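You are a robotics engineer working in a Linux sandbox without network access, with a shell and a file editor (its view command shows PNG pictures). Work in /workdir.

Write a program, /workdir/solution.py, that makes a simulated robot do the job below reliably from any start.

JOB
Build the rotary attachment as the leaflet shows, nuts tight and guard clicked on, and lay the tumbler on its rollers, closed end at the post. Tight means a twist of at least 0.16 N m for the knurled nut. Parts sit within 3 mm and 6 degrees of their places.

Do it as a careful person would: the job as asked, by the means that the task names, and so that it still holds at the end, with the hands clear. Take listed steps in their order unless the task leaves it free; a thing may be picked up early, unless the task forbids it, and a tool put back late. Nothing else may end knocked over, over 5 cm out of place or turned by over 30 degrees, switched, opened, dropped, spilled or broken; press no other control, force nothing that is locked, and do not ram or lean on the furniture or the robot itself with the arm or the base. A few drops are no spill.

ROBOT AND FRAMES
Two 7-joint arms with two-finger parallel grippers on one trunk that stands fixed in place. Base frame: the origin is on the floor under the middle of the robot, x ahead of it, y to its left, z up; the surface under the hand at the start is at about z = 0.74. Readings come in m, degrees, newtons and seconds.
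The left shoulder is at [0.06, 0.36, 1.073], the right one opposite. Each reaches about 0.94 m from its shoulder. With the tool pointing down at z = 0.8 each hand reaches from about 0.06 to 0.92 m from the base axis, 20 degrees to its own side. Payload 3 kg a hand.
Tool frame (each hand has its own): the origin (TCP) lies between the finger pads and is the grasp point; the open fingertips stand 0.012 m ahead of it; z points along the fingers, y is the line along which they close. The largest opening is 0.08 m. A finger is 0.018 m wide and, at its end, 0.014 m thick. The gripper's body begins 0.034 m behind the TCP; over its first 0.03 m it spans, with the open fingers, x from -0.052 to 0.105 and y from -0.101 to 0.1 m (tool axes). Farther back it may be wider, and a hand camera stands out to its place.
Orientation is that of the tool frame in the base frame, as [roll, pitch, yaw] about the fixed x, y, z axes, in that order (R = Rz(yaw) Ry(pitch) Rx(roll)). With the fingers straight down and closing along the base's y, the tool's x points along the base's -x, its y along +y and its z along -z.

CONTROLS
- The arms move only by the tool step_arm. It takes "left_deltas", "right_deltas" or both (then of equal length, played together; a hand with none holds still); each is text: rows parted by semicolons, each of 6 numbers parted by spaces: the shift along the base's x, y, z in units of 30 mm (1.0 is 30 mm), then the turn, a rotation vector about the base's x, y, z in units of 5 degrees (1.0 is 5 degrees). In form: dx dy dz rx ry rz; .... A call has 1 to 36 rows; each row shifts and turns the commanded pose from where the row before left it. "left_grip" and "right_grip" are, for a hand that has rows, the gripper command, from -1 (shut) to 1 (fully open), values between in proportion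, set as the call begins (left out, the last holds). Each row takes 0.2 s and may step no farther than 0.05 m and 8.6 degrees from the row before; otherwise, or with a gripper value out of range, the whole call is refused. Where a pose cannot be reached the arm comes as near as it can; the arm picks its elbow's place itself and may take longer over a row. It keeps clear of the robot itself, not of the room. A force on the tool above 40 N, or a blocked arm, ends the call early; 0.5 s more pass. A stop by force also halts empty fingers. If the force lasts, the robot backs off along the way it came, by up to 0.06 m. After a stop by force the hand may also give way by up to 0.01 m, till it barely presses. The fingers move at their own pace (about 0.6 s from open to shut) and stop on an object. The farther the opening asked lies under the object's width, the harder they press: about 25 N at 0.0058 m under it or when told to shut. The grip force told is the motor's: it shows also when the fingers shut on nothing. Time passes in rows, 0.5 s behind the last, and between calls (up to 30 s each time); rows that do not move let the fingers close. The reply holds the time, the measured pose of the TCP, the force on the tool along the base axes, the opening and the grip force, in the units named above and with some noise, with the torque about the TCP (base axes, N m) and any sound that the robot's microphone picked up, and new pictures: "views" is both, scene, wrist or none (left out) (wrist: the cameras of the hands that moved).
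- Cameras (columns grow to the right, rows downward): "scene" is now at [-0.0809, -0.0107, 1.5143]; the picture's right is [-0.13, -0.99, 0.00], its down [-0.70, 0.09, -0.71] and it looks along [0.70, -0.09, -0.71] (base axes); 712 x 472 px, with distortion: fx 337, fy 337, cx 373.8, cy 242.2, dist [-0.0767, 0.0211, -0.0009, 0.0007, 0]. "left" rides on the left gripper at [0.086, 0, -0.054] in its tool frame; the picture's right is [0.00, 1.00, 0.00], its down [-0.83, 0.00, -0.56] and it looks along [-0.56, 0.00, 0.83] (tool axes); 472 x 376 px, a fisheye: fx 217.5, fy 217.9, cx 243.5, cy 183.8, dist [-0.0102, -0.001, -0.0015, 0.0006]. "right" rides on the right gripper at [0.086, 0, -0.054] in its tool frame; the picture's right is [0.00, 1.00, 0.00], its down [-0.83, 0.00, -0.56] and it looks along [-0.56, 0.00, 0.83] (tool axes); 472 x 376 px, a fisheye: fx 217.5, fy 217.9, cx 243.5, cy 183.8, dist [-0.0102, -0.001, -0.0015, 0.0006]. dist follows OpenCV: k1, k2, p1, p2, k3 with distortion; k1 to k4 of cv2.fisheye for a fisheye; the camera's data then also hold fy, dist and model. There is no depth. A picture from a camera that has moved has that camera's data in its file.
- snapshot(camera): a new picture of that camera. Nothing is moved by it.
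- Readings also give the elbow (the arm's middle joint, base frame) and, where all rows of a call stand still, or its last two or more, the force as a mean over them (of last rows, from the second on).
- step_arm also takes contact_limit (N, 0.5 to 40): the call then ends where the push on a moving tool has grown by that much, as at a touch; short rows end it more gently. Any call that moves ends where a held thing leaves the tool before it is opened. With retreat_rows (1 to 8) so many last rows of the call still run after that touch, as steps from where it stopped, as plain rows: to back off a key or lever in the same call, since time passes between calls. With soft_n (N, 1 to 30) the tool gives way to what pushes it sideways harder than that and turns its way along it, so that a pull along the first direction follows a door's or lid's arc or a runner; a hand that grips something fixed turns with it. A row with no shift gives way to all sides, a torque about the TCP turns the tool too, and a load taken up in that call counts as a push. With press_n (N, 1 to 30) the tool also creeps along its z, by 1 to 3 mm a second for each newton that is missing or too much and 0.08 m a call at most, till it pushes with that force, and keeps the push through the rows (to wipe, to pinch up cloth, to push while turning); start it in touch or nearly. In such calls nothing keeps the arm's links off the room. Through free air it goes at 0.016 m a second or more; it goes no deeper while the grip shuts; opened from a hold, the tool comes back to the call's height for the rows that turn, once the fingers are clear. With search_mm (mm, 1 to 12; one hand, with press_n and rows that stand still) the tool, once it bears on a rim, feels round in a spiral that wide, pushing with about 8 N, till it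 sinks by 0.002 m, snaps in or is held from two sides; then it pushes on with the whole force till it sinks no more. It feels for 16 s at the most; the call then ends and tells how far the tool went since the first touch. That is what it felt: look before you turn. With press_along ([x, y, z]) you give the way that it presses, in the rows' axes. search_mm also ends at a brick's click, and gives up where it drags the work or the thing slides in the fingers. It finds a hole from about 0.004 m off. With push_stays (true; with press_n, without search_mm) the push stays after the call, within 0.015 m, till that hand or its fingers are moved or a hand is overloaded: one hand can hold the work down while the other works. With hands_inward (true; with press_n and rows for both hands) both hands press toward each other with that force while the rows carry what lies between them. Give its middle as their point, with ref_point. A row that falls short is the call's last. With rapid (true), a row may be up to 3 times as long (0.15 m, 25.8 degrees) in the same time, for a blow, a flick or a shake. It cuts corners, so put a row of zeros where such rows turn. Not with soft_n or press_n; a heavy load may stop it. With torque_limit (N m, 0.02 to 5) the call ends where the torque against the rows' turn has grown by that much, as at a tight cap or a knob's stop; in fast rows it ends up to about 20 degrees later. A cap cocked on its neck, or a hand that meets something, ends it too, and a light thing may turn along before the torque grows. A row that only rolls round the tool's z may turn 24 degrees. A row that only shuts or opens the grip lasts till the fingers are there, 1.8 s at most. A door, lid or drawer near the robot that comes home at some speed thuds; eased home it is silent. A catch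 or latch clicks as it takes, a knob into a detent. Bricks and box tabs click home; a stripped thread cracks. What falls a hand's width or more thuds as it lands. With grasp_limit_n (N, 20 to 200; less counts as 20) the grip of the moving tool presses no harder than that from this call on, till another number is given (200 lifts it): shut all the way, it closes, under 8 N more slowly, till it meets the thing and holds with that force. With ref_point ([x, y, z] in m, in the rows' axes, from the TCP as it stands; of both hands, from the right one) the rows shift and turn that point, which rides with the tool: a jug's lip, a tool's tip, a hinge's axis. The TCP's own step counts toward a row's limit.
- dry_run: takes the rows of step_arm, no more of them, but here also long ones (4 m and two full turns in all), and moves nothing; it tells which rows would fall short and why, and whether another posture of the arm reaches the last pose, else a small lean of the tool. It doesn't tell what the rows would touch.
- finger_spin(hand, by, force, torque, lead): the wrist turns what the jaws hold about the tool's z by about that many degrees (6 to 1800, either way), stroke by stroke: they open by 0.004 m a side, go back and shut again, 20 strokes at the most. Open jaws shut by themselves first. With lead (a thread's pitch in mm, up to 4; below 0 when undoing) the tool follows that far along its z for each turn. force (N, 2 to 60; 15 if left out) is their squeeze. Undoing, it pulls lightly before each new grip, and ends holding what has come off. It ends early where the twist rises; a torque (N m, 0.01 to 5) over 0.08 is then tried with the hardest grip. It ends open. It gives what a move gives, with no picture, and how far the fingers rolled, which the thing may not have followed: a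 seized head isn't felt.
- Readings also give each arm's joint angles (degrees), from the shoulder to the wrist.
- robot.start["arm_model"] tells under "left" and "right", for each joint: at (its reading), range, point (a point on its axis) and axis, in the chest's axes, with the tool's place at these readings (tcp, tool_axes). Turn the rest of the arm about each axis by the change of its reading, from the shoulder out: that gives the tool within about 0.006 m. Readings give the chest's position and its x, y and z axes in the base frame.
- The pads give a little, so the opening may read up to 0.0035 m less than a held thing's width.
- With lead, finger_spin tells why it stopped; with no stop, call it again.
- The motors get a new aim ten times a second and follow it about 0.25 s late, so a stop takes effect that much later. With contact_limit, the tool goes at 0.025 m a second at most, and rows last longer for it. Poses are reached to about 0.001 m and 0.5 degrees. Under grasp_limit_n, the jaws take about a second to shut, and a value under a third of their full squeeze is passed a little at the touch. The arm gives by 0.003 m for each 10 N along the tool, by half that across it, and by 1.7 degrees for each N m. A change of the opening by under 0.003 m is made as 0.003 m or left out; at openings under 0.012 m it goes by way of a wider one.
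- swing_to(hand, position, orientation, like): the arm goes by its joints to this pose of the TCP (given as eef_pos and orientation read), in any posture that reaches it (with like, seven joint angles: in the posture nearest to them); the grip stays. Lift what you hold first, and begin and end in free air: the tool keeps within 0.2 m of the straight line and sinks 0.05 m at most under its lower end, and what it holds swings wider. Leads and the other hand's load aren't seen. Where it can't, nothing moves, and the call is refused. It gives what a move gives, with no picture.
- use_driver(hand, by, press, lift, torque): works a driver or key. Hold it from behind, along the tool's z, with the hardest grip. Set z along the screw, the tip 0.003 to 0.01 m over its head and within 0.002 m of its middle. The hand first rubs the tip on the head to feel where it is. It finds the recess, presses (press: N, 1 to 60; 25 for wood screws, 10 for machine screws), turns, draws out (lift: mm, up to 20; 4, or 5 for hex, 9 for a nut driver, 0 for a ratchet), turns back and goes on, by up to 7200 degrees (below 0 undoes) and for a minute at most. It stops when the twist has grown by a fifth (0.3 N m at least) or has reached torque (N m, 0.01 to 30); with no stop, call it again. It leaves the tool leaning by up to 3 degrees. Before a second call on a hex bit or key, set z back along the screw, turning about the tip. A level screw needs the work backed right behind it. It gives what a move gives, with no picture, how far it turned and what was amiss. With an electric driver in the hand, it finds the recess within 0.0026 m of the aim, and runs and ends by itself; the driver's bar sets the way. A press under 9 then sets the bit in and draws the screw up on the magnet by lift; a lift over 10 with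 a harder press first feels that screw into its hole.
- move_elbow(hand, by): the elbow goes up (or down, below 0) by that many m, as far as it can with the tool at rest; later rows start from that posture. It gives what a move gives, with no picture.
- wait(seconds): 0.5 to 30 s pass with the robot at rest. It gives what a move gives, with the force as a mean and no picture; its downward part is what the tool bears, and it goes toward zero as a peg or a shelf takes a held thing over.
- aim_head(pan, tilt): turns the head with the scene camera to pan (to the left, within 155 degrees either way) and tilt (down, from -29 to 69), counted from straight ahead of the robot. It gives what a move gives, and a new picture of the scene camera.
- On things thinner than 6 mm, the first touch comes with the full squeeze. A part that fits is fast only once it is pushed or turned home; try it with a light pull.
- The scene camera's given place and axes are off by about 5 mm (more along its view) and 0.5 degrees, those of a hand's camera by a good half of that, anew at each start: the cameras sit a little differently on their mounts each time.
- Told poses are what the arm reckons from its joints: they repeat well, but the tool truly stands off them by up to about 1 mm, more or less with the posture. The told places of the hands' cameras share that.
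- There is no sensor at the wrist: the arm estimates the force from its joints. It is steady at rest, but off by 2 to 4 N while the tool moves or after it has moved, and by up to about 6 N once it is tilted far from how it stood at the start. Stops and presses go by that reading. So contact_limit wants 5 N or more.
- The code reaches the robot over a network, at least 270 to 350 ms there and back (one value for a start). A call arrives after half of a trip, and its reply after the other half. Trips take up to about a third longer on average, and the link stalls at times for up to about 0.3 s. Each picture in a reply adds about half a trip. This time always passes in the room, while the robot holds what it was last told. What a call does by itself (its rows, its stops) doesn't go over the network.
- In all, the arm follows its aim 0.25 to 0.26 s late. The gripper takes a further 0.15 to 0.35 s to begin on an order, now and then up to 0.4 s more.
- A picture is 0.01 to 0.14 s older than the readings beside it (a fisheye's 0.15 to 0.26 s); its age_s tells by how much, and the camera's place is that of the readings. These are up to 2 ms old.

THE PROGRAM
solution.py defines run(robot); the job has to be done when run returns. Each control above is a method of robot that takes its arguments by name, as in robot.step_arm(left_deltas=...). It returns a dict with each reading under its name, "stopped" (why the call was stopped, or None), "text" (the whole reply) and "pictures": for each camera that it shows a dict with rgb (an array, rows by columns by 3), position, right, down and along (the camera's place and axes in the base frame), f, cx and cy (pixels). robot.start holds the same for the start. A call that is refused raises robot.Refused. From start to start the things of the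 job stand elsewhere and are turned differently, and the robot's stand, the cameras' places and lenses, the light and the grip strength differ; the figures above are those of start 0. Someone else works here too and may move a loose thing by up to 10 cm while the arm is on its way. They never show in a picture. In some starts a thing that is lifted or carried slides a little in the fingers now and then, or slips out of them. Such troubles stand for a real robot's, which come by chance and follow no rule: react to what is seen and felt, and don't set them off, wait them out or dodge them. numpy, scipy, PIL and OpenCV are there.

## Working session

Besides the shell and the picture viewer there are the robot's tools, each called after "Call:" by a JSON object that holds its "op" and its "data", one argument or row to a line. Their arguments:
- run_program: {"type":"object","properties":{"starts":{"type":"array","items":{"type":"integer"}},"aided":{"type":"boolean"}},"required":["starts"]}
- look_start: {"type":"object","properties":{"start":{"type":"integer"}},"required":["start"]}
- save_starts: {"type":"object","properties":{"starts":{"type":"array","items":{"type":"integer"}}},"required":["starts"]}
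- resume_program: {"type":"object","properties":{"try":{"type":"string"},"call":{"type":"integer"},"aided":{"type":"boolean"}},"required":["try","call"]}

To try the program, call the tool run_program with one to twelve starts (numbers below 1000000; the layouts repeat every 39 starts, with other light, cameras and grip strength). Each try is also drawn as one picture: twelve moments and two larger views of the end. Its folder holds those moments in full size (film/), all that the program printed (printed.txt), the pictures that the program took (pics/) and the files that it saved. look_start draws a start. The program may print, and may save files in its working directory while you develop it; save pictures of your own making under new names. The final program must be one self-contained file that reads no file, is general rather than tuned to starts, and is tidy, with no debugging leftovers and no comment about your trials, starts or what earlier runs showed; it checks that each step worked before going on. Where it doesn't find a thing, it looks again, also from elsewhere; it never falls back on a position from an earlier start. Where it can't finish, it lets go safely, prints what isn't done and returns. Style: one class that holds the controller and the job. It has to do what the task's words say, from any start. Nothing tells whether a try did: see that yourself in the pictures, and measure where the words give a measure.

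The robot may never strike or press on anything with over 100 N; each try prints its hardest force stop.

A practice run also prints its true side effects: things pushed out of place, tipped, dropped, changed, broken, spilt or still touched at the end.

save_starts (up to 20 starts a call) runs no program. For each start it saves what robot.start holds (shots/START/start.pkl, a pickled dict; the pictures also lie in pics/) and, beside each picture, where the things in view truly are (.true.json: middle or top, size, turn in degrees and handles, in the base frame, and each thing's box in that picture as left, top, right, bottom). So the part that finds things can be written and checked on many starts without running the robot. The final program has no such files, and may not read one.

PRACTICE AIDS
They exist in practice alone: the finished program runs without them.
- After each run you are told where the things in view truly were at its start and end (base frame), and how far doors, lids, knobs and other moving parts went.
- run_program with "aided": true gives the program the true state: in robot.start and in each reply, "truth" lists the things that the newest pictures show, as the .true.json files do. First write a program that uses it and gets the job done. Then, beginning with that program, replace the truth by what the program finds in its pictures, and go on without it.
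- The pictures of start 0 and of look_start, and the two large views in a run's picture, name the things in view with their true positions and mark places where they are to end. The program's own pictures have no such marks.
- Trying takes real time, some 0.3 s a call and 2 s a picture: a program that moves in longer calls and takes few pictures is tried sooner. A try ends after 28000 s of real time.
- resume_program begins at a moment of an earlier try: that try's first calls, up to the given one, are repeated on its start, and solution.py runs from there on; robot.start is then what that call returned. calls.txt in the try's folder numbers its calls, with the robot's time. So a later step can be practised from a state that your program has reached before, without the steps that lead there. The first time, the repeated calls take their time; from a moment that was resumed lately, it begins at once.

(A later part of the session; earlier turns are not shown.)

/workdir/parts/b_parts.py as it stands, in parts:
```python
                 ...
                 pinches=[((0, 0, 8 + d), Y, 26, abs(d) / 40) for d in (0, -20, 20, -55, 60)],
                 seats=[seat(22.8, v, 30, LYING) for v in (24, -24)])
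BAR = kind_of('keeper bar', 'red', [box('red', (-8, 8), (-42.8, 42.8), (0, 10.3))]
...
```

Call:
{"op": "run_program", "data": {
  "starts": [220,221,223,224,225,228,231,202],
  "aided": true
}}

```text
start 220: the program ran to its end; ended at 346 s after 106 calls; force stops 0; side effects: none; picture: runs/031_start220/film.png
truly, at the start (base frame, m): rotary base middle [0.794, 0.111, 0.776], turned -86.0 degrees; bearing block middle [0.754, 0.308, 0.757], turned 64.0 degrees; bearing block middle [0.676, 0.393, 0.757], turned 157.0 degrees; bearing block middle [0.583, 0.063, 0.757], turned 170.0 degrees; bearing block middle [0.876, 0.303, 0.757], turned -132.0 degrees; stepper motor middle [0.766, 0.393, 0.763], turned -111.0 degrees; drive roller middle [0.732, -0.151, 0.763], turned -90.0 degrees; drive roller middle [0.732, -0.209, 0.763], turned -90.0 degrees; keeper bar middle [0.645, 0.25, 0.758], turned -90.0 degrees; keeper bar middle [0.645, 0.2, 0.758], turned -90.0 degrees; stop post middle [0.645, 0.04, 0.793], turned 0.0 degrees; steel tumbler middle [0.79, -0.085, 0.796], turned 0.0 degrees; knurled nut middle [0.661, 0.157, 0.752], turned 43.0 degrees; knurled nut middle [0.689, 0.051, 0.752], turned -118.0 degrees; gear guard middle [0.623, -0.063, 0.767], turned 19.0 degrees; dropper bottle middle [0.555, -0.37, 0.784], turned -90.0 degrees
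truly, at the end (base frame, m): rotary base middle [0.794, 0.111, 0.776], turned -86.0 degrees; bearing block middle [0.814, 0.167, 0.771], turned 94.0 degrees; bearing block middle [0.824, -0.005, 0.771], turned 94.0 degrees; bearing block middle [0.777, -0.008, 0.771], turned -87.0 degrees; bearing block middle [0.766, 0.164, 0.771], turned -86.0 degrees; stepper motor middle [0.787, 0.215, 0.777], turned -87.0 degrees; drive roller middle [0.818, 0.089, 0.784], turned -176.0 degrees; drive roller middle [0.771, 0.084, 0.784], turned -177.0 degrees; keeper bar middle [0.645, 0.25, 0.758], turned -90.0 degrees; keeper bar middle [0.645, 0.2, 0.758], turned -90.0 degrees; stop post middle [0.645, 0.04, 0.793], turned 0.0 degrees; steel tumbler middle [0.917, 0.321, 0.796], turned 30.0 degrees; knurled nut middle [0.661, 0.157, 0.752], turned 43.0 degrees; knurled nut middle [0.689, 0.051, 0.752], turned -118.0 degrees; gear guard middle [0.623, -0.063, 0.767], turned 19.0 degrees; lens brush middle [0.555, -0.45, 0.791], turned -90.0 degrees
82 slot l est 20.5 true 21.6 q0.67
90 slot l est 23.1 true 23.6 q0.70
106 slot l est 24.5 true 25.3 q0.70
end 106 calls 345.9 s; cpu 35

start 221: the program ran to its end; ended at 360 s after 113 calls; force stops 0; side effects: none; picture: runs/031_start221/film.png
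truly, at the start (base frame, m): rotary base middle [0.759, 0.079, 0.776], turned -93.0 degrees; bearing block middle [0.611, 0.305, 0.757], turned 144.0 degrees; bearing block middle [0.556, 0.268, 0.757], turned 148.0 degrees; bearing block middle [0.821, 0.282, 0.757], turned 93.0 degrees; bearing block middle [0.725, 0.294, 0.757], turned -33.0 degrees; stepper motor middle [0.84, 0.365, 0.763], turned 60.0 degrees; drive roller middle [0.682, -0.201, 0.763], turned -90.0 degrees; drive roller middle [0.682, -0.259, 0.763], turned -90.0 degrees; keeper bar middle [0.595, 0.2, 0.758], turned -90.0 degrees; keeper bar middle [0.595, 0.15, 0.758], turned -90.0 degrees; stop post middle [0.595, -0.01, 0.793], turned 0.0 degrees; steel tumbler middle [0.662, -0.113, 0.796], turned -8.0 degrees; knurled nut middle [0.542, 0.113, 0.748], turned -162.0 degrees; knurled nut middle [0.648, 0.016, 0.75], turned 41.0 degrees; gear guard middle [0.574, -0.1, 0.767], turned 29.0 degrees; swab tube middle [0.585, -0.42, 0.786], turned -90.0 degrees
truly, at the end (base frame, m): rotary base middle [0.759, 0.079, 0.776], turned -93.0 degrees; bearing block middle [0.729, -0.037, 0.771], turned -93.0 degrees; bearing block middle [0.776, -0.041, 0.771], turned 87.0 degrees; bearing block middle [0.786, 0.132, 0.771], turned -93.0 degrees; bearing block middle [0.738, 0.135, 0.771], turned 87.0 degrees; stepper motor middle [0.765, 0.183, 0.777], turned -93.0 degrees; drive roller middle [0.782, 0.053, 0.784], turned 177.0 degrees; drive roller middle [0.734, 0.057, 0.784], turned 177.0 degrees; keeper bar middle [0.595, 0.2, 0.758], turned -90.0 degrees; keeper bar middle [0.595, 0.15, 0.758], turned -90.0 degrees; stop post middle [0.595, -0.01, 0.793], turned 0.0 degrees; steel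 tumbler middle [0.662, -0.113, 0.796], turned -8.0 degrees; knurled nut middle [0.542, 0.113, 0.748], turned -162.0 degrees; knurled nut middle [0.648, 0.016, 0.75], turned 41.0 degrees; gear guard middle [0.574, -0.1, 0.767], turned 29.0 degrees; leaflet middle [0.942, 0.046, 0.873], turned -90.0 degrees
78 slot l est 25.2 true 25.8 q0.75
88 slot l est 23.9 true 24.8 q0.76
103 slot l est 21.2 true 21.3 q0.78
113 slot l est 22.6 true 23.3 q0.78
end 113 calls 360.0 s; cpu 26

start 223: the program ran to its end; ended at 427 s after 130 calls; force stops 0; side effects: none; picture: runs/031_start223/film.png
truly, at the start (base frame, m): rotary base middle [0.805, 0.069, 0.776], turned -89.0 degrees; bearing block middle [0.63, 0.282, 0.757], turned 56.0 degrees; bearing block middle [0.67, 0.405, 0.757], turned 115.0 degrees; bearing block middle [0.582, 0.298, 0.757], turned 170.0 degrees; bearing block middle [0.728, 0.27, 0.757], turned 151.0 degrees; stepper motor middle [0.832, 0.342, 0.763], turned 142.0 degrees; drive roller middle [0.732, -0.201, 0.763], turned -90.0 degrees; drive roller middle [0.732, -0.259, 0.763], turned -90.0 degrees; keeper bar middle [0.643, 0.202, 0.758], turned -92.0 degrees; keeper bar middle [0.645, 0.15, 0.758], turned -90.0 degrees; stop post middle [0.645, -0.01, 0.793], turned 0.0 degrees; steel tumbler middle [0.749, -0.128, 0.796], turned -23.0 degrees; knurled nut middle [0.676, 0.086, 0.752], turned -88.0 degrees; knurled nut middle [0.624, 0.063, 0.752], turned 115.0 degrees; gear guard middle [0.625, -0.106, 0.767], turned -176.0 degrees; gripper finger middle [0.645, 0.46, 0.764], turned 8.0 degrees
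truly, at the end (base frame, m): rotary base middle [0.805, 0.069, 0.776], turned -89.0 degrees; bearing block middle [0.78, 0.123, 0.771], turned 91.0 degrees; bearing block middle [0.784, -0.049, 0.771], turned 91.0 degrees; bearing block middle [0.831, -0.049, 0.771], turned 91.0 degrees; bearing block middle [0.827, 0.124, 0.771], turned -88.0 degrees; stepper motor middle [0.803, 0.173, 0.777], turned -89.0 degrees; drive roller middle [0.829, 0.046, 0.784], turned -179.0 degrees; drive roller middle [0.782, 0.046, 0.784], turned -179.0 degrees; keeper bar middle [0.643, 0.202, 0.758], turned -92.0 degrees; keeper bar middle [0.645, 0.15, 0.758], turned -90.0 degrees; stop post middle [0.645, -0.01, 0.793], turned 0.0 degrees; steel tumbler middle [0.749, 0.294, 0.796], turned -23.0 degrees; knurled nut middle [0.676, 0.086, 0.752], turned -88.0 degrees; knurled nut middle [0.624, 0.063, 0.752], turned 115.0 degrees; gear guard middle [0.625, -0.106, 0.767], turned -176.0 degrees; leaflet middle [0.989, 0.007, 0.873], turned -91.0 degrees
92 slot l est 25.9 true 26.4 q0.70
102 slot l est 23.6 true 23.4 q0.75
120 slot l est 21.2 true 21.6 q0.79
130 slot l est 22.7 true 22.6 q0.78
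end 130 calls 426.7 s; cpu 53

start 224: the program ran to its end; ended at 372 s after 127 calls; force stops 0; side effects: none; picture: runs/031_start224/film.png
truly, at the start (base frame, m): rotary base middle [0.747, 0.011, 0.776], turned -88.0 degrees; bearing block middle [0.816, 0.272, 0.757], turned -9.0 degrees; bearing block middle [0.76, 0.241, 0.757], turned 156.0 degrees; bearing block middle [0.568, 0.231, 0.757], turned 41.0 degrees; bearing block middle [0.619, 0.25, 0.757], turned -148.0 degrees; stepper motor middle [0.691, 0.222, 0.763], turned 176.0 degrees; drive roller middle [0.682, -0.301, 0.763], turned -90.0 degrees; drive roller middle [0.682, -0.359, 0.763], turned -90.0 degrees; keeper bar middle [0.594, 0.109, 0.758], turned -96.0 degrees; keeper bar middle [0.597, 0.051, 0.758], turned -89.0 degrees; stop post middle [0.595, -0.11, 0.793], turned 0.0 degrees; steel tumbler middle [0.759, -0.211, 0.796], turned -22.0 degrees; knurled nut middle [0.553, -0.038, 0.752], turned -30.0 degrees; knurled nut middle [0.631, -0.044, 0.752], turned 80.0 degrees; gear guard middle [0.629, -0.172, 0.767], turned -77.0 degrees; gripper finger middle [0.595, 0.36, 0.764], turned 8.0 degrees
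truly, at the end (base frame, m): rotary base middle [0.746, 0.011, 0.776], turned -88.0 degrees; bearing block middle [0.775, -0.106, 0.771], turned -88.0 degrees; bearing block middle [0.768, 0.067, 0.771], turned 92.0 degrees; bearing block middle [0.727, -0.108, 0.771], turned -88.0 degrees; bearing block middle [0.72, 0.064, 0.771], turned 93.0 degrees; stepper motor middle [0.742, 0.115, 0.777], turned -88.0 degrees; drive roller middle [0.77, -0.012, 0.784], turned -178.0 degrees; drive roller middle [0.723, -0.014, 0.784], turned -178.0 degrees; keeper bar middle [0.594, 0.109, 0.758], turned -96.0 degrees; keeper bar middle [0.597, 0.051, 0.758], turned -89.0 degrees; stop post middle [0.595, -0.11, 0.793], turned 0.0 degrees; steel tumbler middle [0.83, -0.339, 0.796], turned 8.0 degrees; knurled nut middle [0.553, -0.038, 0.752], turned -30.0 degrees; knurled nut middle [0.631, -0.044, 0.752], turned 80.0 degrees; gear guard middle [0.629, -0.172, 0.767], turned -77.0 degrees; leaflet middle [0.941, -0.089, 0.873], turned -89.0 degrees
108 slot r est 20.7 true 20.9 q0.68
116 slot r est 23.1 true 23.8 q0.69
127 slot r est 23.7 true 24.2 q0.73
end 127 calls 371.9 s; cpu 31

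start 225: the program ran to its end; ended at 317 s after 102 calls; force stops 0; side effects: none; picture: runs/031_start225/film.png
truly, at the start (base frame, m): rotary base middle [0.735, 0.117, 0.776], turned -90.0 degrees; bearing block middle [0.586, 0.313, 0.757], turned -9.0 degrees; bearing block middle [0.674, 0.375, 0.757], turned -79.0 degrees; bearing block middle [0.607, 0.418, 0.757], turned -46.0 degrees; bearing block middle [0.863, 0.431, 0.757], turned 77.0 degrees; stepper motor middle [0.769, 0.349, 0.763], turned -58.0 degrees; drive roller middle [0.682, -0.151, 0.763], turned -90.0 degrees; drive roller middle [0.682, -0.209, 0.763], turned -90.0 degrees; keeper bar middle [0.595, 0.25, 0.758], turned -90.0 degrees; keeper bar middle [0.595, 0.2, 0.758], turned -90.0 degrees; stop post middle [0.595, 0.04, 0.793], turned 0.0 degrees; steel tumbler middle [0.786, -0.082, 0.796], turned 162.0 degrees; knurled nut middle [0.592, 0.132, 0.752], turned 28.0 degrees; knurled nut middle [0.638, 0.109, 0.752], turned -61.0 degrees; gear guard middle [0.588, -0.055, 0.767], turned 7.0 degrees; inspection torch middle [0.665, -0.37, 0.787], turned -90.0 degrees
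truly, at the end (base frame, m): rotary base middle [0.735, 0.117, 0.776], turned -90.0 degrees; bearing block middle [0.711, 0.171, 0.771], turned 90.0 degrees; bearing block middle [0.759, 0.171, 0.771], turned 90.0 degrees; bearing block middle [0.759, -0.001, 0.771], turned -90.0 degrees; bearing block middle [0.711, -0.001, 0.771], turned 90.0 degrees; stepper motor middle [0.735, 0.221, 0.777], turned -90.0 degrees; drive roller middle [0.759, 0.093, 0.784], turned -180.0 degrees; drive roller middle [0.712, 0.093, 0.784], turned 180.0 degrees; keeper bar middle [0.595, 0.25, 0.758], turned -90.0 degrees; keeper bar middle [0.595, 0.2, 0.758], turned -90.0 degrees; stop post middle [0.595, 0.04, 0.793], turned 0.0 degrees; steel tumbler middle [0.786, -0.082, 0.796], turned 162.0 degrees; knurled nut middle [0.592, 0.132, 0.752], turned 28.0 degrees; knurled nut middle [0.638, 0.109, 0.752], turned -61.0 degrees; gear guard middle [0.588, -0.055, 0.767], turned 7.0 degrees; lens brush middle [0.505, -0.45, 0.791], turned -90.0 degrees
75 slot l est 23.0 true 24.0 q0.81
92 slot l est 21.3 true 22.0 q0.77
102 slot l est 23.8 true 24.0 q0.79
end 102 calls 316.5 s; cpu 26

start 228: the program ran to its end; ended at 366 s after 118 calls; force stops 0; side effects: none; picture: runs/031_start228/film.png
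truly, at the start (base frame, m): rotary base middle [0.743, 0.184, 0.776], turned -93.0 degrees; bearing block middle [0.683, 0.403, 0.757], turned 98.0 degrees; bearing block middle [0.598, 0.44, 0.757], turned 120.0 degrees; bearing block middle [0.555, 0.505, 0.757], turned 52.0 degrees; bearing block middle [0.723, 0.46, 0.757], turned -89.0 degrees; stepper motor middle [0.888, 0.452, 0.763], turned -27.0 degrees; drive roller middle [0.682, -0.101, 0.763], turned -90.0 degrees; drive roller middle [0.682, -0.159, 0.763], turned -90.0 degrees; keeper bar middle [0.593, 0.298, 0.758], turned -94.0 degrees; keeper bar middle [0.595, 0.25, 0.758], turned -90.0 degrees; stop post middle [0.595, 0.09, 0.793], turned 0.0 degrees; steel tumbler middle [0.715, -0.018, 0.796], turned 15.0 degrees; knurled nut middle [0.638, 0.14, 0.752], turned -3.0 degrees; knurled nut middle [0.58, 0.178, 0.752], turned 75.0 degrees; gear guard middle [0.604, -0.003, 0.767], turned 97.0 degrees; dropper bottle middle [0.505, -0.32, 0.784], turned -90.0 degrees
truly, at the end (base frame, m): rotary base middle [0.743, 0.184, 0.776], turned -93.0 degrees; bearing block middle [0.769, 0.237, 0.771], turned 87.0 degrees; bearing block middle [0.721, 0.239, 0.771], turned 87.0 degrees; bearing block middle [0.76, 0.064, 0.771], turned -93.0 degrees; bearing block middle [0.712, 0.067, 0.771], turned 87.0 degrees; stepper motor middle [0.748, 0.287, 0.777], turned -93.0 degrees; drive roller middle [0.765, 0.158, 0.784], turned 177.0 degrees; drive roller middle [0.717, 0.161, 0.784], turned 177.0 degrees; keeper bar middle [0.593, 0.298, 0.758], turned -94.0 degrees; keeper bar middle [0.595, 0.25, 0.758], turned -90.0 degrees; stop post middle [0.595, 0.09, 0.793], turned 0.0 degrees;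 steel tumbler middle [0.662, 0.392, 0.796], turned 60.0 degrees; knurled nut middle [0.638, 0.14, 0.752], turned -3.0 degrees; knurled nut middle [0.58, 0.178, 0.752], turned 75.0 degrees; gear guard middle [0.604, -0.003, 0.767], turned 97.0 degrees; lens brush middle [0.505, -0.4, 0.791], turned -90.0 degrees
91 slot l est 20.9 true 21.8 q0.75
99 slot l est 23.5 true 24.8 q0.76
110 slot l est 25.5 true 26.3 q0.77
118 slot l est 23.6 true 24.3 q0.78
end 118 calls 366.0 s; cpu 45

start 231: the program ran to its end; ended at 382 s after 124 calls; force stops 0; side effects: none; picture: runs/031_start231/film.png
truly, at the start (base frame, m): rotary base middle [0.743, -0.029, 0.776], turned -95.0 degrees; bearing block middle [0.754, 0.222, 0.757], turned 161.0 degrees; bearing block middle [0.589, 0.233, 0.757], turned 160.0 degrees; bearing block middle [0.644, 0.281, 0.757], turned -132.0 degrees; bearing block middle [0.805, 0.254, 0.757], turned 168.0 degrees; stepper motor middle [0.666, 0.199, 0.763], turned 123.0 degrees; drive roller middle [0.682, -0.301, 0.763], turned -90.0 degrees; drive roller middle [0.682, -0.359, 0.763], turned -90.0 degrees; keeper bar middle [0.595, 0.1, 0.758], turned -90.0 degrees; keeper bar middle [0.595, 0.05, 0.758], turned -90.0 degrees; stop post middle [0.595, -0.11, 0.793], turned 0.0 degrees; steel tumbler middle [0.758, -0.237, 0.796], turned -3.0 degrees; knurled nut middle [0.658, -0.025, 0.751], turned 88.0 degrees; knurled nut middle [0.556, 0.005, 0.752], turned -85.0 degrees; gear guard middle [0.609, -0.186, 0.767], turned 142.0 degrees; gripper finger middle [0.595, 0.36, 0.764], turned 8.0 degrees
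truly, at the end (base frame, m): rotary base middle [0.743, -0.029, 0.776], turned -95.0 degrees; bearing block middle [0.771, 0.023, 0.771], turned 85.0 degrees; bearing block middle [0.756, -0.149, 0.771], turned 85.0 degrees; bearing block middle [0.709, -0.145, 0.771], turned 86.0 degrees; bearing block middle [0.724, 0.028, 0.771], turned 85.0 degrees; stepper motor middle [0.752, 0.075, 0.777], turned -95.0 degrees; drive roller middle [0.764, -0.054, 0.784], turned 175.0 degrees; drive roller middle [0.717, -0.051, 0.784], turned 175.0 degrees; keeper bar middle [0.595, 0.1, 0.758], turned -90.0 degrees; keeper bar middle [0.595, 0.05, 0.758], turned -90.0 degrees; stop post middle [0.595, -0.11, 0.793], turned 0.0 degrees; steel tumbler middle [0.866, -0.351, 0.796], turned -3.0 degrees; knurled nut middle [0.658, -0.025, 0.751], turned 88.0 degrees; knurled nut middle [0.556, 0.005, 0.752], turned -85.0 degrees; gear guard middle [0.609, -0.186, 0.767], turned 142.0 degrees; leaflet middle [0.933, -0.06, 0.873], turned -91.0 degrees
97 slot r est 21.1 true 21.1 q0.73
105 slot r est 22.6 true 23.1 q0.72
116 slot r est 25.3 true 26.2 q0.78
124 slot r est 23.5 true 24.2 q0.77
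end 124 calls 382.2 s; cpu 33

start 202: the program ran to its end; ended at 384 s after 115 calls; force stops 0; side effects: none; picture: runs/031_start202/film.png
truly, at the start (base frame, m): rotary base middle [0.802, 0.107, 0.776], turned -85.0 degrees; bearing block middle [0.695, 0.391, 0.757], turned -74.0 degrees; bearing block middle [0.911, 0.406, 0.757], turned 50.0 degrees; bearing block middle [0.652, 0.317, 0.757], turned -35.0 degrees; bearing block middle [0.744, 0.337, 0.757], turned 67.0 degrees; stepper motor middle [0.793, 0.409, 0.763], turned -71.0 degrees; drive roller middle [0.732, -0.151, 0.763], turned -90.0 degrees; drive roller middle [0.732, -0.209, 0.763], turned -90.0 degrees; keeper bar middle [0.642, 0.244, 0.758], turned -92.0 degrees; keeper bar middle [0.645, 0.2, 0.758], turned -90.0 degrees; stop post middle [0.645, 0.04, 0.793], turned 0.0 degrees; steel tumbler middle [0.761, -0.087, 0.796], turned 4.0 degrees; knurled nut middle [0.699, 0.1, 0.749], turned 13.0 degrees; knurled nut middle [0.579, 0.103, 0.747], turned 61.0 degrees; gear guard middle [0.636, -0.061, 0.767], turned 174.0 degrees; swab tube middle [0.635, -0.37, 0.786], turned -90.0 degrees
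truly, at the end (base frame, m): rotary base middle [0.802, 0.107, 0.776], turned -85.0 degrees; bearing block middle [0.834, -0.008, 0.771], turned -85.0 degrees; bearing block middle [0.786, -0.013, 0.771], turned 95.0 degrees; bearing block middle [0.773, 0.159, 0.771], turned 95.0 degrees; bearing block middle [0.821, 0.163, 0.771], turned 95.0 degrees; stepper motor middle [0.793, 0.21, 0.777], turned -86.0 degrees; drive roller middle [0.827, 0.085, 0.784], turned -175.0 degrees; drive roller middle [0.779, 0.082, 0.784], turned -175.0 degrees; keeper bar middle [0.642, 0.244, 0.758], turned -92.0 degrees; keeper bar middle [0.645, 0.2, 0.758], turned -90.0 degrees; stop post middle [0.645, 0.04, 0.793], turned 0.0 degrees; steel tumbler middle [0.746, 0.32, 0.796], turned -41.0 degrees; knurled nut middle [0.699, 0.1, 0.749], turned 13.0 degrees; knurled nut middle [0.579, 0.103, 0.747], turned 61.0 degrees; gear guard middle [0.636, -0.061, 0.767], turned 174.0 degrees; leaflet middle [0.989, 0.095, 0.873], turned -90.0 degrees
100 slot l est 22.8 true 24.1 q0.68
115 slot l est 22.5 true 22.9 q0.72
end 115 calls 383.3 s; cpu 63
```

```bash
cd /workdir; sed -i 's/seats=\[seat(22.8, v, 30, LYING)/seats=[seat(22.5, v, 30, LYING)/' parts/b_parts.py; ./build.sh final; cp solution.py dev/final_032.py; python -c "import solution"; python -m pyflakes solution.py 2>/dev/null; grep -c "" solution.py; grep -n "open(\|pickle\|truth" solution.py; rm -rf __pycache__; df -h /workdir | tail -1
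```

```text
2387
/dev/vda        252G   13G   70G  15% /
```

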